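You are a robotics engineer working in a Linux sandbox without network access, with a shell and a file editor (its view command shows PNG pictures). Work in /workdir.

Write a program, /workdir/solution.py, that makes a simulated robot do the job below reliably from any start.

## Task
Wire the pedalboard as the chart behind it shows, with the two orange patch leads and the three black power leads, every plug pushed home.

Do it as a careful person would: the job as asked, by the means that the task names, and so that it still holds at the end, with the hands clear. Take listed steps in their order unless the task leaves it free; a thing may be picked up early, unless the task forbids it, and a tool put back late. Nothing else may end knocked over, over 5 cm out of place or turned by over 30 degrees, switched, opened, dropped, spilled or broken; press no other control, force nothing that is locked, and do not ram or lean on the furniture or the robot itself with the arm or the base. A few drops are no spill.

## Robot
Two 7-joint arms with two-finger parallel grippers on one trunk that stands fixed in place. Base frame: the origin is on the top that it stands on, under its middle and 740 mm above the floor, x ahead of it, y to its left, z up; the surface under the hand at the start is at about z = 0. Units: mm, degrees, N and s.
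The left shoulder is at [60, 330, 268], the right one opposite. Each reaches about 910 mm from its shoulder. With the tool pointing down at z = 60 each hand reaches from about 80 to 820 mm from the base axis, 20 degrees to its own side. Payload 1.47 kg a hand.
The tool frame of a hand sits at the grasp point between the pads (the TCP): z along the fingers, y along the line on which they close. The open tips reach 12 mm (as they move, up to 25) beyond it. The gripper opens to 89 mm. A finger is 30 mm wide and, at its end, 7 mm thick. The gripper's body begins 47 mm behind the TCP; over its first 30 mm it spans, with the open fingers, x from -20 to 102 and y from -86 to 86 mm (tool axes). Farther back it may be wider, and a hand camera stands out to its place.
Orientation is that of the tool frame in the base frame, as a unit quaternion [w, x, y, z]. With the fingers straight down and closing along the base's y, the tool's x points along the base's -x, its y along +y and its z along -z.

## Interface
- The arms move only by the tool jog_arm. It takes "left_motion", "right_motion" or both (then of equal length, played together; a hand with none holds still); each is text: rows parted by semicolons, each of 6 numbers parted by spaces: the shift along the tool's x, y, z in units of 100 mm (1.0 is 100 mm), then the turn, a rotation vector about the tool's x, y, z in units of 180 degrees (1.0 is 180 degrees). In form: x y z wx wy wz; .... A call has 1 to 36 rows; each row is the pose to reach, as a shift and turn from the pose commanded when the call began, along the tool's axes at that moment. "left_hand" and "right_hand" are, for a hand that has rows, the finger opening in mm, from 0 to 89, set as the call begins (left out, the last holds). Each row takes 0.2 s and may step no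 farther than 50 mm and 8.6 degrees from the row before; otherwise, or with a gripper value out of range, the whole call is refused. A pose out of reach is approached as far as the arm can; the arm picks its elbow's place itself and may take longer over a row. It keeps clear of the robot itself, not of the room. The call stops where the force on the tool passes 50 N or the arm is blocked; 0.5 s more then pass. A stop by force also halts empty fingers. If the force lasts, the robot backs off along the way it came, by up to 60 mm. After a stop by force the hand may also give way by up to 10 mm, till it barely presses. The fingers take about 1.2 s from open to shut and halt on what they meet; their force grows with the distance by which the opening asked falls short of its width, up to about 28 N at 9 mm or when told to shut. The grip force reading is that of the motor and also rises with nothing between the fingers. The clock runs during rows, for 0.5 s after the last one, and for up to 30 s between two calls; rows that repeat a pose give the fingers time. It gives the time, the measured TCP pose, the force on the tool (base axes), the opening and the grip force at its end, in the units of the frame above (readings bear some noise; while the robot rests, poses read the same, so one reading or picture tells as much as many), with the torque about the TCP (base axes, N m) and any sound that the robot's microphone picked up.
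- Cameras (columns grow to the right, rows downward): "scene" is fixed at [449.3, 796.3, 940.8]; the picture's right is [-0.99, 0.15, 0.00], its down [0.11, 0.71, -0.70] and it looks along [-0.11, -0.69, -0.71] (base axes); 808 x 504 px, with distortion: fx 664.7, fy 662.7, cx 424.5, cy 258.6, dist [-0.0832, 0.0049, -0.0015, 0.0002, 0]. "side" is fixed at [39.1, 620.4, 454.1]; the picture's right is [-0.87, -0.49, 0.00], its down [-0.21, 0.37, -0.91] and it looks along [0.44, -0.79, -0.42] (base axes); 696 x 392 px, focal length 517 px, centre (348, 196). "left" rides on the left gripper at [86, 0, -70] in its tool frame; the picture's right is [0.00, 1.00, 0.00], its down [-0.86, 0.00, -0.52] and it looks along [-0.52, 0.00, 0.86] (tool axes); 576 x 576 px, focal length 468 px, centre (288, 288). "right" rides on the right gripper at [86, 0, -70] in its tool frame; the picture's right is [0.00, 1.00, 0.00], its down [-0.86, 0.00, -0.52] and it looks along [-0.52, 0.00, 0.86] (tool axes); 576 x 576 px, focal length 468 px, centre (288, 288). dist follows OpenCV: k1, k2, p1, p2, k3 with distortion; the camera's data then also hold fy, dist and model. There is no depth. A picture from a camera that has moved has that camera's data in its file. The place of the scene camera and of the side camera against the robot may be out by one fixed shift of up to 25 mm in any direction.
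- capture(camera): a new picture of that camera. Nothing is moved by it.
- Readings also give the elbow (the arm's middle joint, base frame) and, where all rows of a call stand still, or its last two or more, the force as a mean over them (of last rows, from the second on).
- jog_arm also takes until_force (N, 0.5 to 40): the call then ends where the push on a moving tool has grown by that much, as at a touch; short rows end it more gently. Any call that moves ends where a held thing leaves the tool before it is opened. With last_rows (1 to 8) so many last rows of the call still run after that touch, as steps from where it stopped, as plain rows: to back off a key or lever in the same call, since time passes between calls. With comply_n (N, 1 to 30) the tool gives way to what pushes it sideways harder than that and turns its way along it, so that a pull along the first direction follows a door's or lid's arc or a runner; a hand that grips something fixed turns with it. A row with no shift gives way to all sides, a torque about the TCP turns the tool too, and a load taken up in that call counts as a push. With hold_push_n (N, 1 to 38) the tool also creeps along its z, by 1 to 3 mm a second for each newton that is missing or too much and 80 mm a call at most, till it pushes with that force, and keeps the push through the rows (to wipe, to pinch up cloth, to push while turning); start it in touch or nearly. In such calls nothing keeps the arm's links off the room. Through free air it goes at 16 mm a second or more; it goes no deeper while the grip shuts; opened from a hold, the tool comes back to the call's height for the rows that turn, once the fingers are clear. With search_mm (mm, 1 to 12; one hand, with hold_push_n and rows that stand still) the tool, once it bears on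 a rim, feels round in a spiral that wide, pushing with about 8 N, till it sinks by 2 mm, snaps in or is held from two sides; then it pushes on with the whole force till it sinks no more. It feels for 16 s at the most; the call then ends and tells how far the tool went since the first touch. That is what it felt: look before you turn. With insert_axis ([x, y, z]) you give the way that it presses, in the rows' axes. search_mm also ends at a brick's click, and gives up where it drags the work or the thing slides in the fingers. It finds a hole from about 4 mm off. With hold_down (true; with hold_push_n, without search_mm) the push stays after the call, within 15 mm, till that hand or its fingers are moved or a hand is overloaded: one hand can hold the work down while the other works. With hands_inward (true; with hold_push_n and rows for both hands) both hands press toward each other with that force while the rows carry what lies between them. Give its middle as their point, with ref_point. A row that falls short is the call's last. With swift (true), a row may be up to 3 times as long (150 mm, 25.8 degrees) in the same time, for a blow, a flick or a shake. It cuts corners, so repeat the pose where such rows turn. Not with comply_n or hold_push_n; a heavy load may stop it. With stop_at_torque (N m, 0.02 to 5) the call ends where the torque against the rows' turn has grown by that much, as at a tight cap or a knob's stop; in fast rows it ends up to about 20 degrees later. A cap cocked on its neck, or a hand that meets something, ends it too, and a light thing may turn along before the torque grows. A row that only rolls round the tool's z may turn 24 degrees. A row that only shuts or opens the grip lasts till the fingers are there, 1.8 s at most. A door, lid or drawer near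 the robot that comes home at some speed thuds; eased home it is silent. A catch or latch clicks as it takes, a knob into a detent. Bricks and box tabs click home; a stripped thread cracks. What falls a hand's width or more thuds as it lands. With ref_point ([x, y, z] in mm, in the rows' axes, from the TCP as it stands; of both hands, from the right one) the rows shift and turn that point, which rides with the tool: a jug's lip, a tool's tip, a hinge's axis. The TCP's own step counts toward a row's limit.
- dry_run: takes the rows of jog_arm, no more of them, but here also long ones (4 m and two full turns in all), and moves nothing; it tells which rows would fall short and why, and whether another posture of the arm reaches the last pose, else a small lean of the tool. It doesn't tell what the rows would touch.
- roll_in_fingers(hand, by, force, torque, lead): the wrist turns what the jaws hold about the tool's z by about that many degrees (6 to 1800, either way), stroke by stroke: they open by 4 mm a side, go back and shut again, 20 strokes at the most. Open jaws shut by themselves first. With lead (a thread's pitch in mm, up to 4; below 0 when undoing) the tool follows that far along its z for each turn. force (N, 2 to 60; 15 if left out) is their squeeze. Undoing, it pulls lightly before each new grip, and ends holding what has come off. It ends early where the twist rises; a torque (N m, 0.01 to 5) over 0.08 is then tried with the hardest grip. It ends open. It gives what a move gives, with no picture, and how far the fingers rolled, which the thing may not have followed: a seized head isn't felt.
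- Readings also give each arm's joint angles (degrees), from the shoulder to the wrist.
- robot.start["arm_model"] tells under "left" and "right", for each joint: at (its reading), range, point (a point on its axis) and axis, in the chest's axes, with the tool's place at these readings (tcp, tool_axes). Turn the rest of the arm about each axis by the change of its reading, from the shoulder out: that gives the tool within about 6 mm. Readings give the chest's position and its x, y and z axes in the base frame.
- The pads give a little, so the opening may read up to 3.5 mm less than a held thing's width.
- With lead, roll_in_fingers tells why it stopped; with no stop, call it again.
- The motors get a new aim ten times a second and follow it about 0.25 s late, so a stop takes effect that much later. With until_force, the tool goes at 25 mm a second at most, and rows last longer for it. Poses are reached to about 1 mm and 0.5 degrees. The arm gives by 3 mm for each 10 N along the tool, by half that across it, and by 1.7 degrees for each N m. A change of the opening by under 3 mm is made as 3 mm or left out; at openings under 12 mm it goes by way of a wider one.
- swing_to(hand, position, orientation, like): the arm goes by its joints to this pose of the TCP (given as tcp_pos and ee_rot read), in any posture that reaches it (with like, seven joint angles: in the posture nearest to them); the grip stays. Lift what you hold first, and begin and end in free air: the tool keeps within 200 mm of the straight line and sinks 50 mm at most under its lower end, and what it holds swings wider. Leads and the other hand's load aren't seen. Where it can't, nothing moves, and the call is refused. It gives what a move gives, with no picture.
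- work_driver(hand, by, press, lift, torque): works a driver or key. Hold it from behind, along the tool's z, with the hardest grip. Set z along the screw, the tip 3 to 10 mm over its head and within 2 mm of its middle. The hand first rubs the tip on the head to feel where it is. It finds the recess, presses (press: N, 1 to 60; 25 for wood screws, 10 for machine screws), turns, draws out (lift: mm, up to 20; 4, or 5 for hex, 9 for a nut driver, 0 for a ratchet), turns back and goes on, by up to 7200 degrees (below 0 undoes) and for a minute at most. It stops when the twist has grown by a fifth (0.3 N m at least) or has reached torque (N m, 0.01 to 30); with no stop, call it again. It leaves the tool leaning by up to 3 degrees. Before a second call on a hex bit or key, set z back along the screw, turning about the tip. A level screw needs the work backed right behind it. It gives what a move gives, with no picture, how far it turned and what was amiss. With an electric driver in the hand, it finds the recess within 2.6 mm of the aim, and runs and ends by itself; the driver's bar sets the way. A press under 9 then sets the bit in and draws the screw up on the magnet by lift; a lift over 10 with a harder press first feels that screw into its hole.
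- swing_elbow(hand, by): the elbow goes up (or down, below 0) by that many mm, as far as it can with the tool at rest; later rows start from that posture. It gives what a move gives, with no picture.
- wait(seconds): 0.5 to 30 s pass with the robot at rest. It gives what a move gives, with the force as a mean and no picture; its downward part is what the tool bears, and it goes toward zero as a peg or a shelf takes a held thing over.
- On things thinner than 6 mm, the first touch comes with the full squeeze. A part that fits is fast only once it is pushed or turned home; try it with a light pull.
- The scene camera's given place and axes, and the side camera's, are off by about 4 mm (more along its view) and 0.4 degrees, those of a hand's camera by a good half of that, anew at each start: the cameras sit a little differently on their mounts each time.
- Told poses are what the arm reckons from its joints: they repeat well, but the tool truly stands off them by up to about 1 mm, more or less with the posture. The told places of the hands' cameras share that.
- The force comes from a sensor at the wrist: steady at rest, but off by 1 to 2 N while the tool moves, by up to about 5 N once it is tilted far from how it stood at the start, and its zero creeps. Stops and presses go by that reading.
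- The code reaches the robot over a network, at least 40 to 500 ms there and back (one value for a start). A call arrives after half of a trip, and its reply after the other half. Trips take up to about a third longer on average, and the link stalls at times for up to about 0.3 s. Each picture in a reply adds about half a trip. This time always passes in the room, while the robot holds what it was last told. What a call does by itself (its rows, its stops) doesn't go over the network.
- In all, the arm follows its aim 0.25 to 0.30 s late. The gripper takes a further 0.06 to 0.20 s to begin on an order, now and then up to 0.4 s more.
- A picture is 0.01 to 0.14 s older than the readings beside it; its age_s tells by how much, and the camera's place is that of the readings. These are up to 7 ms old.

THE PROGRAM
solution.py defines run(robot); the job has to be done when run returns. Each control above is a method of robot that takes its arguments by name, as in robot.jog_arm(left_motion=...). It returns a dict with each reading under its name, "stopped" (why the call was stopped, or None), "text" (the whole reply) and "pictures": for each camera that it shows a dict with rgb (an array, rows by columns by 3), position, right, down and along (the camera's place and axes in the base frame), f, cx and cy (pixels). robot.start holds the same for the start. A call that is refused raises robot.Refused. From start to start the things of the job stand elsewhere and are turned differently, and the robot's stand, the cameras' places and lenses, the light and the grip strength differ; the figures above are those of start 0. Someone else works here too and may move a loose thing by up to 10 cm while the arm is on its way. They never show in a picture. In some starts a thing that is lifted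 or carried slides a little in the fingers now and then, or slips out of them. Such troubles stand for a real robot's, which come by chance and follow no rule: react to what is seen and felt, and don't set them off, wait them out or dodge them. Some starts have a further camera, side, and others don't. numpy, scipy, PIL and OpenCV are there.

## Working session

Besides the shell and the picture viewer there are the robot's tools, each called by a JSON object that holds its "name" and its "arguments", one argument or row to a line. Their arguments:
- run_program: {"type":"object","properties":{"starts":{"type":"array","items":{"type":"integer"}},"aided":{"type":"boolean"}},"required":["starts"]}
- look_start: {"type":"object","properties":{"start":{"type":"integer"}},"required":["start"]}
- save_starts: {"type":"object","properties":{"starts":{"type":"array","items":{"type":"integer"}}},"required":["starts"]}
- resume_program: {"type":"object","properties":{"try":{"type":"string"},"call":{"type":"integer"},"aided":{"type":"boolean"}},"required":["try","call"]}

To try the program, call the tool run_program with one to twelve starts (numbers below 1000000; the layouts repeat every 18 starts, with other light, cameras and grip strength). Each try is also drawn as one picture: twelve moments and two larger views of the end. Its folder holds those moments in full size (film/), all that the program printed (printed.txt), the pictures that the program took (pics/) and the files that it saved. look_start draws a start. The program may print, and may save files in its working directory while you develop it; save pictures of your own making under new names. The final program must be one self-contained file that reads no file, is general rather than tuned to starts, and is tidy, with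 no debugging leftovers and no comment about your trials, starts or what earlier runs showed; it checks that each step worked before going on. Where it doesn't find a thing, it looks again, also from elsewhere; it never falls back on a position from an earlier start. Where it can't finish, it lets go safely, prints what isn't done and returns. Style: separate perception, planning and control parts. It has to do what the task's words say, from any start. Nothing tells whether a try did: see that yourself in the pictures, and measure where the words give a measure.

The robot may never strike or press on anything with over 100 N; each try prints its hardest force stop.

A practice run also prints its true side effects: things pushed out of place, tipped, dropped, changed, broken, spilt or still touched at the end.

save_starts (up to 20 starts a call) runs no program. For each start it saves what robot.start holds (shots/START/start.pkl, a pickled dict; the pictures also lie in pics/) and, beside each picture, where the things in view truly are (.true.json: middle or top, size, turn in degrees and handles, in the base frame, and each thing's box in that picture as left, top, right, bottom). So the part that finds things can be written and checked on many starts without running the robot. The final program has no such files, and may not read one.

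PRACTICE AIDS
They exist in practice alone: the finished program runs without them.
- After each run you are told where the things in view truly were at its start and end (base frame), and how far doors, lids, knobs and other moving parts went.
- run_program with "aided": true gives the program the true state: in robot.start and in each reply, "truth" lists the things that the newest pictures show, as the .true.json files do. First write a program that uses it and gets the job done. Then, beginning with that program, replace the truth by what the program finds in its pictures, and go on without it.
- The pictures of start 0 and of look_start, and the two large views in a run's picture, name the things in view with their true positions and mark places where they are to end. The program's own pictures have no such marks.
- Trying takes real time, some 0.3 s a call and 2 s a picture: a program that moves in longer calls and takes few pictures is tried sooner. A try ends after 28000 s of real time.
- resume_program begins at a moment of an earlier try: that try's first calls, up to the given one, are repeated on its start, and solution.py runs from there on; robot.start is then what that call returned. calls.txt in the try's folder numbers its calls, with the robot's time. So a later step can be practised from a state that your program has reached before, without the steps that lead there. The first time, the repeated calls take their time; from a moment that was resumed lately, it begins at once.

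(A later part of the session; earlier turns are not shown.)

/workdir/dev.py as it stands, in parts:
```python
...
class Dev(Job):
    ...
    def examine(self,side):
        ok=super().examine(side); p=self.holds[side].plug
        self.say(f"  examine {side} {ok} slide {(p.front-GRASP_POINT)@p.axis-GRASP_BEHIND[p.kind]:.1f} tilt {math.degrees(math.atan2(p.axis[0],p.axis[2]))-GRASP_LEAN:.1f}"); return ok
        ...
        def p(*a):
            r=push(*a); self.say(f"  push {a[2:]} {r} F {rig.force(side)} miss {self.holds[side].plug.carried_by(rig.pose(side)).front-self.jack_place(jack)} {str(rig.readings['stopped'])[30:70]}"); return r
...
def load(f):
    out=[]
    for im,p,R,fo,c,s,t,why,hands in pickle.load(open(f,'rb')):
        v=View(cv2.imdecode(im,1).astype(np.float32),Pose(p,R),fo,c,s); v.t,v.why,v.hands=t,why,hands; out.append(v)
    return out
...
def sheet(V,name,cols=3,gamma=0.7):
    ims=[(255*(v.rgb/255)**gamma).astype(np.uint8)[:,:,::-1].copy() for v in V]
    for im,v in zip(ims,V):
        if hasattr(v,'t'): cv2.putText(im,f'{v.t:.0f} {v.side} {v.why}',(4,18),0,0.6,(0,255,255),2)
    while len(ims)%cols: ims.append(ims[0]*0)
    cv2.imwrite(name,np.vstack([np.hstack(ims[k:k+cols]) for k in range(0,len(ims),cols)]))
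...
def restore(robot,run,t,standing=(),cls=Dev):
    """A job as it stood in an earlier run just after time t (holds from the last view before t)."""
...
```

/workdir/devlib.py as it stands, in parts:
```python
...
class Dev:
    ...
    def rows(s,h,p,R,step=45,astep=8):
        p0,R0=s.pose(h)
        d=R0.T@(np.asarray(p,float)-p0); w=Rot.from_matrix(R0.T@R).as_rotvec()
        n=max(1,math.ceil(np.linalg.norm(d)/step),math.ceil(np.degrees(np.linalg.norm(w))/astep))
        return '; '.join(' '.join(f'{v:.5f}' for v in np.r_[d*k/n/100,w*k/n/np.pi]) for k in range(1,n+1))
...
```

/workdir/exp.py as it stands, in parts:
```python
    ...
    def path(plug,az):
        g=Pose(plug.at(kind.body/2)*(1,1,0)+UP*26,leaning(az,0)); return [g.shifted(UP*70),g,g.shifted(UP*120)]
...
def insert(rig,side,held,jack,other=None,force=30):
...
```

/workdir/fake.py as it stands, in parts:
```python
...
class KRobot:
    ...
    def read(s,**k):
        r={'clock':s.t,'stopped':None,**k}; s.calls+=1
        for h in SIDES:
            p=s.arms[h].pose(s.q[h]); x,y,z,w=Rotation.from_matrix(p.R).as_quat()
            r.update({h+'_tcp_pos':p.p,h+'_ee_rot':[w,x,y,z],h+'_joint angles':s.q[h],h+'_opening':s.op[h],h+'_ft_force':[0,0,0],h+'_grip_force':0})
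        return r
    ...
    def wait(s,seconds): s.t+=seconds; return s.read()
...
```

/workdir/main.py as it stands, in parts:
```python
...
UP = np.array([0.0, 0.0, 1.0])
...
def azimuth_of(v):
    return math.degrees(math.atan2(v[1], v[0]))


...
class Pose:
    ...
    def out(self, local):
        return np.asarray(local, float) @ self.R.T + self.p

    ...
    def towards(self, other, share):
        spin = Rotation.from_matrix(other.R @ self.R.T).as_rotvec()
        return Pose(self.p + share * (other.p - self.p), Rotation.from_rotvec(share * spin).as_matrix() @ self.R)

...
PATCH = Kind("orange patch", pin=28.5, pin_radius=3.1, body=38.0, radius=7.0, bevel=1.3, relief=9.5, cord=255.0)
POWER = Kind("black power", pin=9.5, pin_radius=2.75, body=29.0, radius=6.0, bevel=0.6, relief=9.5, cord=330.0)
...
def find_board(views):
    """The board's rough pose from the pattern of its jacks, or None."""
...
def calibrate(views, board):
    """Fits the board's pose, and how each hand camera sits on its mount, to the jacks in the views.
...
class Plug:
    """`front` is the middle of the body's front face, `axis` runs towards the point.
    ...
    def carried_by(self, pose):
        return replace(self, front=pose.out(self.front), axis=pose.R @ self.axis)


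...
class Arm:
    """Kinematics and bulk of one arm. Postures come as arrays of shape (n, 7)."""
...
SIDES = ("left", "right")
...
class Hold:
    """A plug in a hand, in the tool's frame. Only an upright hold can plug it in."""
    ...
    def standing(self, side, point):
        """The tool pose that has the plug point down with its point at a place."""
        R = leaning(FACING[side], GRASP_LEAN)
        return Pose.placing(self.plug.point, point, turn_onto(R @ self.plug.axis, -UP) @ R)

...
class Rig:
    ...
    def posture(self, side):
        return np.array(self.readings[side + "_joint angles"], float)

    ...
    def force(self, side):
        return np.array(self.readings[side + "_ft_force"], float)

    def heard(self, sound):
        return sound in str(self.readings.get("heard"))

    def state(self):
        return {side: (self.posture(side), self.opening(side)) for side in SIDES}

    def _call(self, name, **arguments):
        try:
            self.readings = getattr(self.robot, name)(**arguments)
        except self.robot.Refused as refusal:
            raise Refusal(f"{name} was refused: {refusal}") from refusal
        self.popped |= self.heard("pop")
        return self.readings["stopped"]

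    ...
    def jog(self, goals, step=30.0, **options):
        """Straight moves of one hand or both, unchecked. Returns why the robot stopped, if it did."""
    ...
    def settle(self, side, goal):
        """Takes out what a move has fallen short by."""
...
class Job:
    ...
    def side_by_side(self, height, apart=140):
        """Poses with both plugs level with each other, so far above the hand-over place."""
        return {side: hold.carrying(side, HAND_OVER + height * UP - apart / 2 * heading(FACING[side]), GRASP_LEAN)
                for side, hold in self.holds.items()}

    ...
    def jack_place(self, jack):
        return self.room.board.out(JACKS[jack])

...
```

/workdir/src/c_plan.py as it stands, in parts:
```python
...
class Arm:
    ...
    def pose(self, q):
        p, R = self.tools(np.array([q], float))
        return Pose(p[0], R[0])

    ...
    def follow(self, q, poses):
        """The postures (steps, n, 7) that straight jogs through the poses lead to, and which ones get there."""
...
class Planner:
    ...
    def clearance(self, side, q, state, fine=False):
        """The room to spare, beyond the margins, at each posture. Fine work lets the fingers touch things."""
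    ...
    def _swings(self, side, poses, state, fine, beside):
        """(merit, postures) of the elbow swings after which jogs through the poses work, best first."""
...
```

```bash
cd /workdir; grep -h -E 'push \(|is plugged|did not snap' runs/025_start{19,28,32,33}/printed.txt | cut -c1-100 | awk '/push/{sub(/F \[[^]]*\]/,""); printf "%s | ", $0; next}{print}' | sed 's/  */ /g' | cut -c1-230 | head -60; python3 - <<'E'
from dev import *
V=load('runs/025_start28/views.pkl')
S=[v for v in V if v.why=='examine' and (325<v.t<352 or 465<v.t<566)]
print([(round(v.t),v.side) for v in S])
E
ls runs/025_start28/film | head -20; grep -n -i -E 'force|stop' runs/025_start20/calls.txt | grep -v until_force | head
```

```text
168 s: push (30,) True miss [-0.2 1. -2.3] | 169 s: TUNER OUT is plugged
192 s: push (30,) True miss [-0.5 -1.8 -2.6] | 194 s: FUZZ IN is plugged
310 s: push (30, 5) True miss [-0.7 1.4 -2.6] it sank and bears again, or is | 311 s: supply 12V is plugged
336 s: push (30, 5) True miss [-1.2 -1.3 -1.9] it sank and bears again, or is h | 338 s: FUZZ 12V is plugged
490 s: push (30,) True miss [-0.1 1.4 -3.9] | 491 s: FUZZ OUT is plugged
517 s: push (30, 5) True miss [-0.8 -2.5 -3.6] it sank and bears again, or is h | 518 s: ECHO IN is plugged
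639 s: push (30, 5) True miss [-0.8 -2.6 -2.6] it sank and bears again, or is held | 640 s: supply 9V is plugged
668 s: push (30, 5) True miss [-0.3 0.5 -1.4] it sank and bears again, or is | 669 s: TUNER 9V is plugged
792 s: push (30, 5) True miss [-0.3 1.1 -1.5] it sank and bears again, or is | 793 s: supply 18V is plugged
821 s: push (30, 5) True miss [-0.5 -0.6 -3.2] it sank and bears again, or is h | 822 s: ECHO 18V is plugged
151 s: push (30,) True miss [ 0.6 -0.4 -5.9] | 153 s: TUNER OUT is plugged
177 s: push (30,) False miss [ 0.9 -1.6 5.5] | 183 s: push (38,) True miss [ 1. -2.5 -11.2] | 185 s: FUZZ IN is plugged
315 s: push (30, 5) True miss [ 0.6 0.6 -0.4] it sank and bears again, or is | 316 s: supply 12V is plugged
344 s: push (30, 5) False miss [ 0.8 -5.5 -2.8] it sank and bears again, or is hel | 348 s: push (38,) False miss [ 0.8 -6.7 -3.9] | 350 s: the plug did not snap into FUZZ 12V
486 s: push (30,) False miss [ 0.8 1.6 -5.9] | 492 s: push (38,) False miss [ 1. 1.7 -9.8] | 494 s: the plug did not snap into FUZZ OUT
556 s: push (30,) False miss [0.8 0.7 1.7] | 562 s: push (38,) False miss [ 0.7 2.3 -8.3] | 565 s: the plug did not snap into FUZZ OUT
627 s: push (30,) False miss [ 0.8 -0.6 1.8] | 633 s: push (38,) False miss [ 0.8 0.8 -8.4] | 635 s: the plug did not snap into FUZZ OUT
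699 s: push (30,) False miss [ 0.8 -0.1 2. ] | 705 s: push (38,) False miss [ 0.9 0.6 -8.2] | 707 s: the plug did not snap into FUZZ OUT
771 s: push (30,) False miss [ 0.6 1.1 -4.3] | 777 s: push (38,) False miss [ 0.8 1.1 -7.3] | 780 s: the plug did not snap into FUZZ OUT
854 s: push (30,) False miss [ 1.1 0.8 -4.9] | 860 s: push (38,) False miss [ 0.9 1. -10. ] | 862 s: the plug did not snap into FUZZ OUT
936 s: push (30, 5) False miss [0.7 0.8 2. ] it sank and bears again, or is he | 942 s: push (38,) False miss [ 0.8 1.5 -1.2] | 944 s: the plug did not snap into FUZZ OUT
1009 s: push (30,) False miss [0.6 0.5 1. ] | 1015 s: push (38,) False miss [ 0.9 2.2 -8.2] | 1017 s: the plug did not snap into FUZZ OUT
1182 s: push (30, 5) False miss [0.4 3. 2.6] | 1186 s: push (38,) True miss [ 0.9 0.5 -5.9] | 1187 s: supply 9V is plugged
1214 s: push (30, 5) True miss [ 0.6 -0.2 -0.8] it sank and bears again, or is | 1216 s: TUNER 9V is plugged
1352 s: push (30, 5) True miss [ 0.2 1.2 -3.1] it sank and bears again, or is he | 1353 s: supply 18V is plugged
1382 s: push (30, 5) True miss [ 0.4 -0.7 -1.6] it sank and bears again, or is hel | 1383 s: ECHO 18V is plugged
164 s: push (30,) True miss [ 1.1 0.3 -5. ] | 165 s: TUNER OUT is plugged
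191 s: push (30,) False miss [ 1.2 -0.3 8.5] | 197 s: push (38,) True miss [ 0.8 -2.9 -11.6] | 200 s: FUZZ IN is plugged
172 s: push (30,) True miss [ 0.8 0.3 -2. ] | 173 s: TUNER OUT is plugged
197 s: push (30,) True miss [ 0.8 -1.3 -2.6] | 198 s: FUZZ IN is plugged
323 s: push (30, 5) True miss [ 0.1 2. -4.3] it sank and bears again, or is | 324 s: supply 12V is plugged
351 s: push (30, 5) True miss [ 0.7 -2. -1.5] it sank and bears again, or is h | 352 s: FUZZ 12V is plugged
486 s: push (30,) True miss [ 0.7 2.2 -9. ] | 487 s: FUZZ OUT is plugged
514 s: push (30,) False miss [ 1.2 -0.4 8.3] | 519 s: push (38,) True miss [ 0.9 -1.4 -10.6] | 521 s: ECHO IN is plugged
659 s: push (30, 5) True miss [ 0.6 -1.5 -3.6] it sank and bears again, or is h | 660 s: supply 9V is plugged
689 s: push (30, 5) True miss [ 0.6 0.8 -0.9] it sank and bears again, or is | 690 s: TUNER 9V is plugged
825 s: push (30, 5) True miss [ 0.6 1.1 -1.5] it sank and bears again, or is hel | 826 s: supply 18V is plugged
854 s: push (30, 5) True miss [ 0.7 -1. -1.5] it sank and bears again, or is h | 855 s: ECHO 18V is plugged
[(327, 'left'), (350, 'left'), (350, 'left'), (466, 'left'), (466, 'right'), (470, 'right'), (494, 'right'), (494, 'right'), (534, 'right'), (536, 'left'), (536, 'right'), (541, 'right'), (565, 'right'), (565, 'right')]
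00_0s.png
01_66s.png
02_151s.png
03_333s.png
04_530s.png
05_691s.png
06_899s.png
07_1138s.png
08_1330s.png
09_1414s.png
10_1659s.png
11_1848s.png
```

```bash
cd /workdir; python3 - <<'E'
from dev import *
V=load('runs/025_start28/views.pkl')
S=[v for v in V if v.why=='examine' and round(v.t) in (327,350,470,494,565)]
sheet([S[0],S[1],S[3],S[4],S[6]],'tmp_a.png')
E
python3 -c "
from PIL import Image
a=Image.open('runs/025_start28/film/03_333s.png'); b=Image.open('runs/025_start28/film/05_691s.png'); print(a.size)
w,h=a.size; im=Image.new('RGB',(2*w,h)); im.paste(a,(0,0)); im.paste(b,(w,0)); im.save('tmp_b.png')"; sed -n 1,5p runs/025_start20/calls.txt | cut -c1-200
```

```text
(640, 400)
1 2.6 s swing_to
2 5.6 s swing_to
3 8.6 s swing_to
4 11.9 s swing_to
5 15.2 s swing_to
```

View /workdir/tmp_a.png

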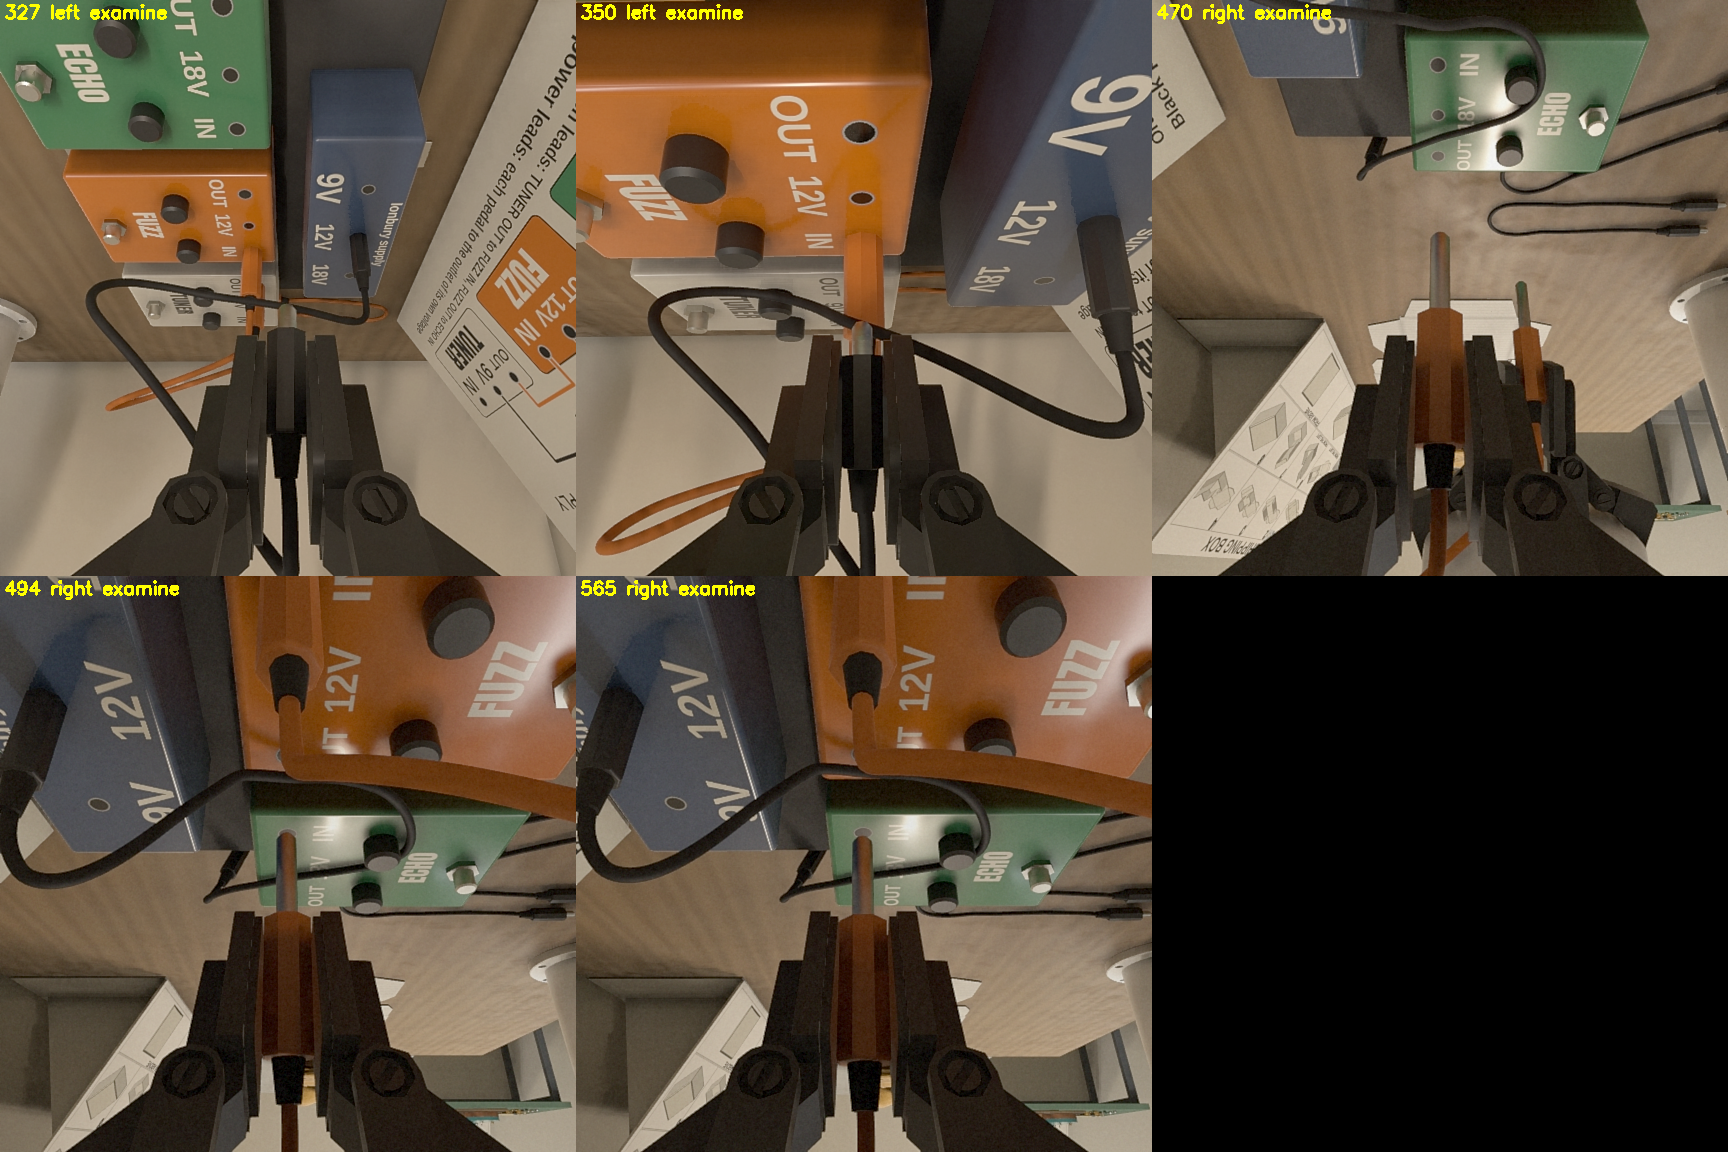

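View /workdir/tmp_b.png

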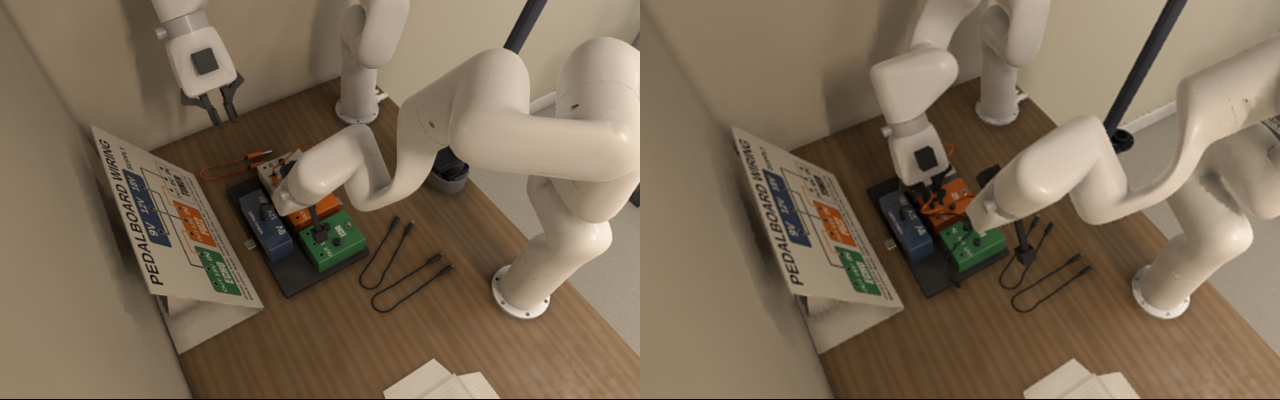

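```bash
cd /workdir; cat > depth.py <<'E'
from dev import *
import glob
for f in sorted(glob.glob('runs/025_start*/calls.pkl')):
    n=int(f.split('start')[1].split('/')[0]); s=pickle.load(open(f'shots/{n%18}/start.pkl','rb'))
    arms={k:Arm(s,k) for k in SIDES}; C=pickle.load(open(f,'rb')); out=[]
    for i,(name,k,t,st) in enumerate(C[:-1]):
        if name=='jog_arm' and k.get('until_force')==5:
            side='left' if 'left_motion' in k else 'right'; rows=k[side+'_motion'].split(';')
            if len(rows) in (5,6) and st[side][1]<15:
                a,b=arms[side].pose(st[side][0]),arms[side].pose(C[i+1][3][side][0])
                tot=100*np.linalg.norm([float(x) for x in rows[-1].split()[:3]])
                out.append(f"{'P' if st[side][1]>12.8 else 'w'}{side[0]} {a.p[2]-b.p[2]-(tot-7):.1f}")
    print(n,' | '.join(out))
E
python3 depth.py
```

```text
19 Pr 7.0 | Pl 6.2 | wr 3.8 | wl 3.6 | Pr 7.3 | wl 1.9 | wr 2.6 | wr 3.9 | wl 3.3
20 Pr 1.5 | Pl 2.1 | wr 2.4 | wl 4.6 | Pr 2.4 | Pl 6.9 | wl 4.4 | wr 5.3 | wr 1.8 | wl 5.4
28 Pr 6.9 | Pl 7.0 | wr 2.2 | wl 2.4 | Pr 7.2 | Pr 7.8 | Pr 8.2 | Pr 6.1 | Pr 7.8 | Pr 2.0 | Pr 7.5 | wl 2.4 | wr 2.7 | wr 4.7 | wl 3.7
29 Pr 6.8 | Pl 7.0
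32 Pr 6.0 | Pl 6.4
33 Pr 5.7 | Pl 6.9 | wr 2.4 | wl 1.8 | Pr 7.0 | Pl 6.6 | wl 3.7 | wr 3.6 | wr 3.8 | wl 3.3
```

```bash
cd /workdir; grep -n -E ' 33[0-6]\.[0-9] s' runs/025_start28/calls.txt; cp solution.py sol_dev.py; cat > solution.py <<'E'
import sys; sys.path.insert(0,'/workdir')
from dev import *
def run(robot):
    job=restore(robot,'025_start28',333,('TUNER OUT','FUZZ IN','supply 12V'))
    rig=job.rig; side='left'; job.examine(side); hold=job.holds[side]; place=job.jack_place('FUZZ 12V')
    def raw(d,**k):
        rig._call('jog_arm',left_motion=' '.join(f'{v/100:.5f}' for v in d)+' 0 0 0; '+' '.join(f'{v/100:.5f}' for v in d)+' 0 0 0',**k)
    for off in [(-8,0)]+[(d,0) for d in (-4,-3,-2,-1,0,1,2,3)]+[(0,d) for d in (-3,-2,-1,1,2,3,4)]:
        rig.jog({side:hold.standing(side,place+(*off,3))}); rig.settle(side,hold.standing(side,place+(*off,3))); rig.wait(0.5)
        f0=rig.force(side); out=[]
        raw(2*hold.plug.axis)
        for k in range(9):
            raw(1.0*hold.plug.axis); f=rig.force(side)-f0; p=hold.plug.carried_by(rig.pose(side)).point-place
            out.append(f'{p[2]:.1f}:{f[2]:.1f}')
            if f[2]>8: break
        print(off,' '.join(out),'| F',f[:2],'at',p[:2],rig.readings.get('heard'))
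        raw(-(k+4)*hold.plug.axis)
    job.examine(side)
E
```

```text
195:195 331.1 s jog_arm
196:196 332.6 s jog_arm
197:197 332.8 s capture
198:198 334.9 s jog_arm
199:199 335.8 s jog_arm
200:200 336.7 s jog_arm
```

{"name": "resume_program", "arguments": {
  "try": "025_start28",
  "call": 196
}}

```text
start 28: the program ran to its end; ended at 570 s after 220 calls; force stops 0; side effects: pb power2 b is still touched; pb power2 is still touched; picture: runs/026_start28/film.png
truly, at the start (base frame, mm): orange patch lead middle [480.0, -319.0, 3.0]; orange patch plug middle [387.0, -281.0, 7.0], turned -102.0 degrees; orange patch plug middle [379.0, -316.0, 7.0], turned -102.0 degrees; orange patch lead middle [343.0, -339.0, 3.0]; orange patch plug middle [261.0, -281.0, 7.0], turned -115.0 degrees; orange patch plug middle [246.0, -313.0, 7.0], turned -115.0 degrees; black power lead middle [275.0, 110.0, 3.0]; black power plug middle [174.0, 75.0, 6.0], turned -61.0 degrees; black power plug middle [191.0, 43.0, 6.0], turned -61.0 degrees; black power lead middle [274.0, 192.0, 3.0]; black power plug middle [168.0, 205.0, 6.0], turned -88.0 degrees; black power plug middle [169.0, 170.0, 6.0], turned -88.0 degrees; black power lead middle [469.0, 241.0, 3.0]; black power plug middle [387.0, 309.0, 6.0], turned -120.0 degrees; black power plug middle [369.0, 278.0, 6.0], turned -120.0 degrees; wiring chart middle [647.0, -131.0, 133.0], turned -90.0 degrees
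truly, at the end (base frame, mm): orange patch lead middle [480.0, -319.0, 3.0]; orange patch plug middle [387.0, -281.0, 7.0], turned -102.0 degrees; orange patch plug middle [379.0, -316.0, 7.0], turned -102.0 degrees; orange patch lead middle [357.0, -139.0, 142.0]; orange patch plug middle [398.0, -158.0, 72.0], turned 37.0 degrees; orange patch plug middle [398.0, -110.0, 72.0], turned -178.0 degrees; black power lead middle [275.0, 110.0, 3.0]; black power plug middle [174.0, 75.0, 6.0], turned -61.0 degrees; black power plug middle [191.0, 43.0, 6.0], turned -61.0 degrees; black power lead middle [274.0, 192.0, 3.0]; black power plug middle [168.0, 205.0, 6.0], turned -88.0 degrees; black power plug middle [169.0, 170.0, 6.0], turned -88.0 degrees; black power lead middle [390.0, -93.0, 104.0]; black power plug middle [467.0, -80.0, 88.0], turned 36.0 degrees; black power plug middle [397.0, -77.0, 92.0], turned -109.0 degrees; wiring chart middle [647.0, -131.0, 133.0], turned -90.0 degrees
truly, parts that move: white shipping box lid flap turns from 90 (shut) to 0 (open) degrees: 0 at the start, 0 to 0 on the way, 0 at the end
333 s:   examine left True slide -0.5 tilt 1.3
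(-8, 0) -0.1:0.1 -0.3:1.9 -0.3:5.0 -0.4:6.7 -0.4:8.1 | F [-1.1  2.4] at [-7.2 -0.6] None
(-4, 0) -0.4:0.5 -0.5:2.8 -0.5:4.5 -0.4:6.6 -0.4:8.4 | F [-2.3  2.3] at [-3.9  0.2] None
(-3, 0) -0.4:0.8 -0.5:2.5 -0.5:4.6 -0.5:6.7 -0.5:8.7 | F [-1.9  3.1] at [-2.7  0.4] None
(-2, 0) 0.4:0.5 -0.6:0.5 -0.6:2.7 -0.7:4.9 -1.2:4.3 -2.0:4.1 -2.5:5.4 -2.6:6.5 -3.2:7.6 | F [0.8 1.2] at [ 0.6 -0.6] None
(-1, 0) -0.0:0.2 -0.5:0.8 -0.5:1.8 -1.8:2.2 -2.0:4.5 -2.3:5.5 -3.2:6.7 -3.2:8.0 -3.4:9.7 | F [0.8 2.7] at [ 0.4 -0.4] None
(0, 0) -0.4:0.4 -0.9:1.0 -1.2:1.9 -2.0:3.4 -2.0:3.8 -2.3:5.4 -3.0:6.7 -3.1:7.9 -3.5:9.0 | F [-0.9  1.4] at [0.5 0.1] None
(1, 0) 0.3:0.4 -0.7:0.5 -1.0:1.8 -1.3:2.7 -1.9:3.7 -2.4:6.0 -2.6:7.0 -3.4:8.0 -3.4:8.9 | F [-2.2  2.4] at [ 0.8 -0.1] None
(2, 0) 0.7:-0.3 -0.7:-0.3 -1.3:1.1 -2.0:2.9 -2.3:3.8 -2.8:5.0 -2.9:6.1 -3.3:7.2 -3.5:10.0 | F [-3.5  3.1] at [ 1.3 -0.8] None
(3, 0) -0.7:0.5 -1.8:0.2 -2.0:2.1 -2.0:4.8 -2.0:6.8 -2.1:8.6 | F [-2.3  2.2] at [2.7 0. ] None
(0, -3) -0.4:0.2 -1.1:0.2 -1.3:1.9 -1.8:4.2 -1.8:5.3 -1.9:7.5 -1.9:9.6 | F [-1.5  2.8] at [ 0.  -2.7] None
(0, -2) -0.5:0.1 -1.1:0.7 -1.6:1.4 -2.1:3.3 -2.2:4.2 -3.1:5.6 -3.2:6.6 -3.7:7.1 -4.0:8.8 | F [-0.9  1.1] at [ 1.  -1.6] None
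(0, -1) 0.7:0.2 -0.5:-0.1 -0.9:0.5 -1.8:2.4 -2.4:3.5 -2.5:4.8 -3.1:5.9 -3.7:7.7 -3.7:9.1 | F [-1.9  1.7] at [ 0.7 -0.4] None
(0, 1) -0.2:0.2 -1.2:0.5 -1.8:1.5 -2.0:2.7 -2.3:3.6 -3.0:5.9 -3.1:6.9 -3.8:7.8 -3.9:9.1 | F [-2.4  2.1] at [1. 1.] None
(0, 2) -0.8:0.2 -1.3:0.9 -1.5:2.0 -2.7:2.9 -2.7:4.1 -3.2:5.6 -3.5:6.1 -3.9:8.2 | F [-0.9  1.7] at [1. 2.] None
(0, 3) 1.2:0.0 0.3:0.1 -1.0:0.1 -1.5:1.5 -2.3:3.4 -2.5:3.7 -3.4:5.4 -3.4:5.9 -4.0:7.5 | F [-1.7  1.7] at [0.7 2.3] None
(0, 4) -0.5:0.4 -1.6:0.3 -1.9:1.2 -1.9:2.4 -2.1:3.7 -2.9:4.3 -3.2:5.5 -3.7:7.2 -3.8:8.2 | F [-0.6  0.3] at [0.6 4. ] None
570 s:   examine left True slide -2.0 tilt 1.3
```

```bash
cd /workdir; grep -n -E ' 1(6[5-9]|7[0-3])\.[0-9] s' runs/025_start28/calls.txt; grep -E '^1[5-7][0-9] s' runs/025_start28/printed.txt | cut -c1-120; cat > solution.py <<'E'
import sys; sys.path.insert(0,'/workdir')
from dev import *
def run(robot):
    job=restore(robot,'025_start28',169,('TUNER OUT',))
    rig=job.rig; side='left'; job.examine(side); hold=job.holds[side]; place=job.jack_place('FUZZ IN')
    def raw(d,step=2.5,**k):
        d=np.asarray(d)@rig.pose(side).R; n=math.ceil(np.linalg.norm(d)/step)
        rig._call('jog_arm',left_motion='; '.join(' '.join(f'{v/100*(i+1)/n:.5f}' for v in d)+' 0 0 0' for i in range(n)),**k)
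    for off in [(d,0) for d in (-8,-4,-3,-2,-1,0,1,2,3,4)]+[(0,d) for d in (-4,-3,-2,-1,1,2,3,4)]:
        rig.jog({side:hold.standing(side,place+(*off,3))}); rig.settle(side,hold.standing(side,place+(*off,3)))
        f0=rig.force(side)
        raw(-10*UP); f=rig.force(side)-f0; p=hold.plug.carried_by(rig.pose(side)).point-place
        print(off,'F',f,'at',p)
        raw(10*UP,5)
    job.examine(side)
    rig.jog({side:hold.standing(side,place+(0,0,3))}); f0=rig.force(side); f=np.zeros(3)
    for d in (10,10,5,4,4,3,3,3,2,2,2,2,2,2,2,2):
        raw(-d*UP+0.2*f*(1,1,0)); f=rig.force(side)-f0; p=hold.plug.carried_by(rig.pose(side)).front-place
        print(d,'F',f,'front',p,rig.readings.get('heard'),rig.readings['stopped'])
        if f[2]>43 or rig.heard('snap'): break
    raw(f[2]/2.5*UP,5); print(rig.force(side)-f0,hold.plug.carried_by(rig.pose(side)).front-place)
    job.examine(side)
E
```

```text
101:101 165.7 s jog_arm
102:102 167.4 s jog_arm
103:103 169.0 s jog_arm
104:104 169.2 s capture
105:105 171.2 s jog_arm
151 s:   push (30,) True F [2.9 0.4 1.2] miss [ 0.6 -0.4 -5.9] 
153 s: TUNER OUT is plugged
164 s:   examine left True slide -0.5 tilt 0.4
169 s:   [over] left in-hand error [-0.8  0.2  0.1] tilt 0 vs 0 opening 14.0
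177 s:   push (30,) False F [ 0.4 -2.5  2.1] miss [ 0.9 -1.6  5.5] 
```

{"name": "resume_program", "arguments": {
  "try": "025_start28",
  "call": 103
}}

```text
start 28: the program ran to its end; ended at 289 s after 105 calls; force stops 0; side effects: pb patch1 b is still touched; picture: runs/027_start28/film.png
truly, at the start (base frame, mm): orange patch lead middle [480.0, -319.0, 3.0]; orange patch plug middle [387.0, -281.0, 7.0], turned -102.0 degrees; orange patch plug middle [379.0, -316.0, 7.0], turned -102.0 degrees; orange patch lead middle [343.0, -339.0, 3.0]; orange patch plug middle [261.0, -281.0, 7.0], turned -115.0 degrees; orange patch plug middle [246.0, -313.0, 7.0], turned -115.0 degrees; black power lead middle [275.0, 110.0, 3.0]; black power plug middle [174.0, 75.0, 6.0], turned -61.0 degrees; black power plug middle [191.0, 43.0, 6.0], turned -61.0 degrees; black power lead middle [274.0, 192.0, 3.0]; black power plug middle [168.0, 205.0, 6.0], turned -88.0 degrees; black power plug middle [169.0, 170.0, 6.0], turned -88.0 degrees; black power lead middle [469.0, 241.0, 3.0]; black power plug middle [387.0, 309.0, 6.0], turned -120.0 degrees; black power plug middle [369.0, 278.0, 6.0], turned -120.0 degrees; wiring chart middle [647.0, -131.0, 133.0], turned -90.0 degrees
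truly, at the end (base frame, mm): orange patch lead middle [480.0, -319.0, 3.0]; orange patch plug middle [387.0, -281.0, 7.0], turned -102.0 degrees; orange patch plug middle [379.0, -316.0, 7.0], turned -102.0 degrees; orange patch lead middle [364.0, -191.0, 102.0]; orange patch plug middle [398.0, -158.0, 72.0], turned 38.0 degrees; orange patch plug middle [394.0, -127.0, 89.0], turned -175.0 degrees; black power lead middle [275.0, 110.0, 3.0]; black power plug middle [174.0, 75.0, 6.0], turned -61.0 degrees; black power plug middle [191.0, 43.0, 6.0], turned -61.0 degrees; black power lead middle [274.0, 192.0, 3.0]; black power plug middle [168.0, 205.0, 6.0], turned -88.0 degrees; black power plug middle [169.0, 170.0, 6.0], turned -88.0 degrees; black power lead middle [469.0, 241.0, 3.0]; black power plug middle [387.0, 309.0, 6.0], turned -120.0 degrees; black power plug middle [369.0, 278.0, 6.0], turned -120.0 degrees; wiring chart middle [647.0, -131.0, 133.0], turned -90.0 degrees
truly, parts that move: white shipping box lid flap turns from 90 (shut) to 0 (open) degrees: 0 at the start, 0 to 0 on the way, 0 at the end
169 s:   examine left True slide -0.9 tilt 0.4
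(-8, 0) F [-3.2  1.7 11.9] at [-8.1 -1.5  0.3]
(-4, 0) F [-2.9  2.5 12.2] at [-3.2 -1.8 -0. ]
(-3, 0) F [-2.6  2.2 10.7] at [-2.2 -1.3 -0. ]
(-2, 0) F [-2.5  1.4 10.6] at [-2.2 -1.5 -0.2]
(-1, 0) F [-2.8  1.2 11.5] at [-0.8 -2.1 -0.6]
(0, 0) F [-3.   0.8 11.7] at [-0.4 -1.7 -0.4]
(1, 0) F [-2.7  0.7  9.1] at [ 1.8 -2.  -0.8]
(2, 0) F [-1.5  1.   8.1] at [ 2.9 -1.  -1.4]
(3, 0) F [-1.5  0.5  8.9] at [ 4.1 -1.8 -1.6]
(4, 0) F [-1.8  0.8  8. ] at [ 5.2 -1.1 -1.9]
(0, -4) F [-2.6  0.7  8.2] at [-0.3 -5.4 -2. ]
(0, -3) F [-1.   1.2  6.8] at [ 1.7 -3.3 -2. ]
(0, -2) F [-2.   1.6  8.7] at [ 0.5 -3.2 -2.4]
(0, -1) F [-2.   1.9  7.2] at [ 0.1 -1.2 -2.7]
(0, 1) F [-1.8  1.6  7.8] at [ 0.5  1.  -2.8]
(0, 2) F [-2.1  1.2  7.1] at [ 0.4  1.2 -2.8]
(0, 3) F [-2.   1.8  7.4] at [ 0.3  2.9 -2.9]
(0, 4) F [-2.   1.6  7.7] at [ 0.4  3.5 -2.7]
269 s:   examine left True slide -1.9 tilt 6.1
10 F [-2.6  1.9 10.3] front [ 0.3 -1.4 27.3] None None
10 F [-4.3 -2.5 21.5] front [ 0.2 -6.1 25.9] None None
5 F [-3.6 -6.  24.4] front [ 0.2 -9.7 23.9] None None
4 F [-3.1 -8.5 25.6] front [ -0.1 -12.7  21.9] None None
4 F [ -1.4 -11.1  25.6] front [ -0.2 -16.   18.9] None None
3 F [ -0.8 -12.4  24.8] front [ -0.2 -18.5  15.8] None None
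3 F [ -0.3 -11.9  26.1] front [ -0.1 -20.4  13.1] None None
3 F [ -0.7 -11.2  24.9] front [ -0.  -22.    9.5] None None
2 F [-2.  -8.4 25.5] front [ -0.2 -22.9   7.1] None None
2 F [-3.2 -3.9 29.6] front [ -0.1 -22.9   7.1] None None
2 F [-4.  -0.4 32.2] front [ -0.3 -23.    5.5] None None
2 F [-1.7 -2.9 29.3] front [ -0.8 -23.2   2.2] None None
2 F [-2.3 -0.5 28.2] front [ -0.6 -22.9  -0.5] None None
2 F [-0.8 -2.2 27.8] front [ -0.4 -22.6  -2.6] None None
2 F [-0.1 -1.9 25.8] front [ -1.  -22.8  -6.5] None None
2 F [-1.  -0.6 26.8] front [ -1.2 -22.8  -8.2] None None
[ 2.6 -3.9  9.5] [ -2.5 -20.3  -8.4]
288 s:   examine left True slide 1.8 tilt 6.1
```

```bash
cd /workdir; python3 - <<'E'
s=open('solution.py').read()
a=s.index("    for off in"); b=s.index("    job.examine(side)\n    rig.jog")
s=s[:a]+s[b:]
s=s.replace("(10,10,5,4,4,3,3,3,2,2,2,2,2,2,2,2)","(10,10,5,4,4,4,4,4,3,3,3,3,3,3,3)")
open('solution.py','w').write(s)
E
```

```text
(no output)
```

{"name": "resume_program", "arguments": {
  "try": "025_start28",
  "call": 103
}}

```text
start 28: the program ran to its end; ended at 190 s after 13 calls; force stops 0; side effects: pb patch1 b is still touched; picture: runs/028_start28/film.png
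truly, at the start (base frame, mm): orange patch lead middle [480.0, -319.0, 3.0]; orange patch plug middle [387.0, -281.0, 7.0], turned -102.0 degrees; orange patch plug middle [379.0, -316.0, 7.0], turned -102.0 degrees; orange patch lead middle [343.0, -339.0, 3.0]; orange patch plug middle [261.0, -281.0, 7.0], turned -115.0 degrees; orange patch plug middle [246.0, -313.0, 7.0], turned -115.0 degrees; black power lead middle [275.0, 110.0, 3.0]; black power plug middle [174.0, 75.0, 6.0], turned -61.0 degrees; black power plug middle [191.0, 43.0, 6.0], turned -61.0 degrees; black power lead middle [274.0, 192.0, 3.0]; black power plug middle [168.0, 205.0, 6.0], turned -88.0 degrees; black power plug middle [169.0, 170.0, 6.0], turned -88.0 degrees; black power lead middle [469.0, 241.0, 3.0]; black power plug middle [387.0, 309.0, 6.0], turned -120.0 degrees; black power plug middle [369.0, 278.0, 6.0], turned -120.0 degrees; wiring chart middle [647.0, -131.0, 133.0], turned -90.0 degrees
truly, at the end (base frame, mm): orange patch lead middle [480.0, -319.0, 3.0]; orange patch plug middle [387.0, -281.0, 7.0], turned -102.0 degrees; orange patch plug middle [379.0, -316.0, 7.0], turned -102.0 degrees; orange patch lead middle [358.0, -139.0, 143.0]; orange patch plug middle [398.0, -158.0, 72.0], turned 37.0 degrees; orange patch plug middle [398.0, -110.0, 72.0], turned -175.0 degrees; black power lead middle [275.0, 110.0, 3.0]; black power plug middle [174.0, 75.0, 6.0], turned -61.0 degrees; black power plug middle [191.0, 43.0, 6.0], turned -61.0 degrees; black power lead middle [274.0, 192.0, 3.0]; black power plug middle [168.0, 205.0, 6.0], turned -88.0 degrees; black power plug middle [169.0, 170.0, 6.0], turned -88.0 degrees; black power lead middle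 [469.0, 241.0, 3.0]; black power plug middle [387.0, 309.0, 6.0], turned -120.0 degrees; black power plug middle [369.0, 278.0, 6.0], turned -120.0 degrees; wiring chart middle [647.0, -131.0, 133.0], turned -90.0 degrees
169 s:   examine left True slide -0.7 tilt -2.1
169 s:   examine left True slide -0.7 tilt -2.2
10 F [-0.1  0.1  0. ] front [ 0.8  0.3 21.6] None None
10 F [-1.7  1.6  4.7] front [ 0.7  0.4 14.4] None None
5 F [-1.5  1.3  6.7] front [ 0.6  0.4 11.1] None None
4 F [-3.   3.1 11.9] front [0.7 0.3 9.9] None None
4 F [-3.5  3.1 16.2] front [ 1.2 -0.2  9. ] None None
4 F [-1.7  0.6 14. ] front [ 1.1 -0.4  4.7] None None
4 F [-1.   0.  13.7] front [ 0.8 -0.4  0.5] None None
188 s:     run/<module>: None heard snap
4 F [-2.1  1.  17.5] front [ 0.8 -0.3 -1.5] snap None
[ 3.  -4.7  3.5] [ 0.9 -0.2 -1.5]
190 s:   examine left True slide -0.2 tilt -2.2
```

```bash
cd /workdir; cat > level_dbg.py <<'E'
from dev import *
def job_at(run,t):
    n=int(run.split('start')[1]); s=pickle.load(open(f'shots/{n%18}/start.pkl','rb'))
    class F: start=s
    job=Job(F); V=load(f'runs/{run}/views.pkl'); C=pickle.load(open(f'runs/{run}/calls.pkl','rb'))
    first=min(v.t for v in V if v.why=='pick_plug'); S=[v for v in V if v.t<first and v.why=='look_from'][:6]
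    job.room.board,_,_=calibrate(S,find_board(S)); job.room.wall_y=-586
    st=[c for c in C if c[2]>=t][0][3]; r=dict(s)
    for k in SIDES:
        P=job.rig.arms[k].pose(st[k][0]); x,y,z,w=Rotation.from_matrix(P.R).as_quat()
        r[k+'_joint angles']=st[k][0]; r[k+'_opening']=st[k][1]; r[k+'_tcp_pos']=P.p; r[k+'_ee_rot']=[w,x,y,z]
    job.rig.readings=r
    for k,(p,R,op,h) in [v for v in V if v.t<=t+.5][-1].hands.items():
        if h is not None: job.holds[k]=Hold(Plug(PATCH if op>12.8 else POWER,*h),True)
    return job
if __name__=='__main__':
  for run,t in (('025_start29',357.9),('025_start32',361.9)):
    job=job_at(run,t); rig=job.rig; job.room.standing={'FUZZ IN':PATCH,'TUNER OUT':PATCH}
    goal=job.side_by_side(120,140)
    for k in SIDES:
        P=rig.pose(k); arm=rig.arms[k]
        tr,good=arm.follow(rig.posture(k)[None],[P,goal[k]])
        print(k,P.p,'az',round(azimuth_of(-P.R[:,0])),rig.posture(k),'->',tr[-1,0],good,'spare',rig.planner.clearance(k,tr[:,0],{k:rig.state()[k]},True).min(), len(rig.planner._swings(k,[P,goal[k]],rig.state(),True,{})))
        print('  now spare',rig.planner.clearance(k,rig.posture(k)[None],rig.state(),True),arm.low,arm.high)
E
python3 level_dbg.py
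```

```text
left [298.   31.9 277.4] az -77 [ 18.  -15.5  11.4 129.2  39.   80.1 113.5] -> [ 18.  -48.8  10.5 135.2  33.3  81.1 114.1] [ True] spare 140.4959256105881 27
  now spare [107.2] [-172. -113. -172.    0. -172.  -92. -172.] [172. 115. 172. 178. 172. 175. 172.]
right [313.7 -16.  558.6] az 165 [ 25.8  13.5  27.9  41.8   4.3 129.7  71.1] -> [  4.9 -51.1  16.9 134.2  39.8  87.  107.5] [False] spare 116.55047827365718 0
  now spare [107.2] [-172. -113. -172.    0. -172.  -92. -172.] [172. 115. 172. 178. 172. 175. 172.]
left [299.4  31.5 277. ] az -77 [ 18.2 -15.4  11.6 128.9  38.3  79.7 114.4] -> [ 18.3 -48.8  10.2 135.3  33.1  81.1 114.1] [ True] spare 140.4142453189954 27
  now spare [104.2] [-172. -113. -172.    0. -172.  -92. -172.] [172. 115. 172. 178. 172. 175. 172.]
right [315.1 -17.5 557.5] az 165 [ 16.2  15.3  43.8  41.8  -0.9 129.8  73.8] -> [-10.3 -55.2  23.  133.   46.9  95.2 100.2] [False] spare 140.28253120081573 0
  now spare [104.2] [-172. -113. -172.    0. -172.  -92. -172.] [172. 115. 172. 178. 172. 175. 172.]
```

```bash
cd /workdir; python3 - <<'E'
from level_dbg import *
job=job_at('025_start29',357.9); rig=job.rig; k='right'; arm=rig.arms[k]; P=rig.pose(k); g=job.side_by_side(120,140)[k]
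tr,good=arm.follow(rig.posture(k)[None],[P,g])
for i,q in enumerate(tr[:,0]): print(q, arm.pose(q).gap(P.towards(g,i/(len(tr)-1))))
E
```

```text
[ 25.8  13.5  27.9  41.8   4.3 129.7  71.1] (0.0, 2.1469398119120783e-15)
[ 20.1   5.8  26.9  54.8   9.7 123.3  72. ] (0.3580940101542575, 0.08701076464520335)
[ 17.4   0.2  25.2  63.6  13.5 118.9  73.3] (0.03021184890232472, 0.009085901688099923)
[ 15.7  -4.6  23.6  71.2  16.6 115.3  74.9] (0.009216023302105128, 0.003056182322155768)
[ 14.4  -9.   22.1  77.9  19.2 112.   76.8] (0.0037024360396449687, 0.0012868363255262322)
[ 13.5 -12.9  20.8  84.   21.5 109.1  78.8] (0.0018171964962473569, 0.0006356234283447084)
[ 12.6 -16.7  19.8  89.7  23.5 106.4  81. ] (0.0010457521045214393, 0.00034816654292398335)
[ 11.9 -20.3  18.9  95.   25.4 103.8  83.4] (0.000700347833773037, 0.00020604059045870824)
[ 11.1 -23.8  18.2 100.1  27.2 101.4  85.8] (0.0005388450361998848, 0.000130210015291002)
[ 10.4 -27.2  17.7 104.9  28.9  99.2  88.3] (0.000462905747815616, 8.777213017435097e-05)
[  9.6 -30.6  17.3 109.5  30.6  97.   90.8] (0.0004302583510165007, 6.370873038524865e-05)
[  8.9 -33.9  17.  114.   32.2  95.   93.4] (0.00042254315787969537, 5.07214004987793e-05)
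[  8.1 -37.3  16.8 118.3  33.8  93.2  96.1] (0.00043184924842092217, 4.503087248261364e-05)
[  7.3 -40.6  16.7 122.5  35.3  91.4  98.8] (0.0004550124443061348, 4.4485221728810183e-05)
[  6.5 -44.   16.6 126.5  36.8  89.8 101.6] (0.0004912692093127036, 4.7809639942175554e-05)
[  5.7 -47.5  16.7 130.4  38.3  88.3 104.5] (0.0005413229797397249, 5.438344503179689e-05)
[  4.9 -51.1  16.9 134.2  39.8  87.  107.5] (0.0006070028582266128, 6.411377323228763e-05)
```

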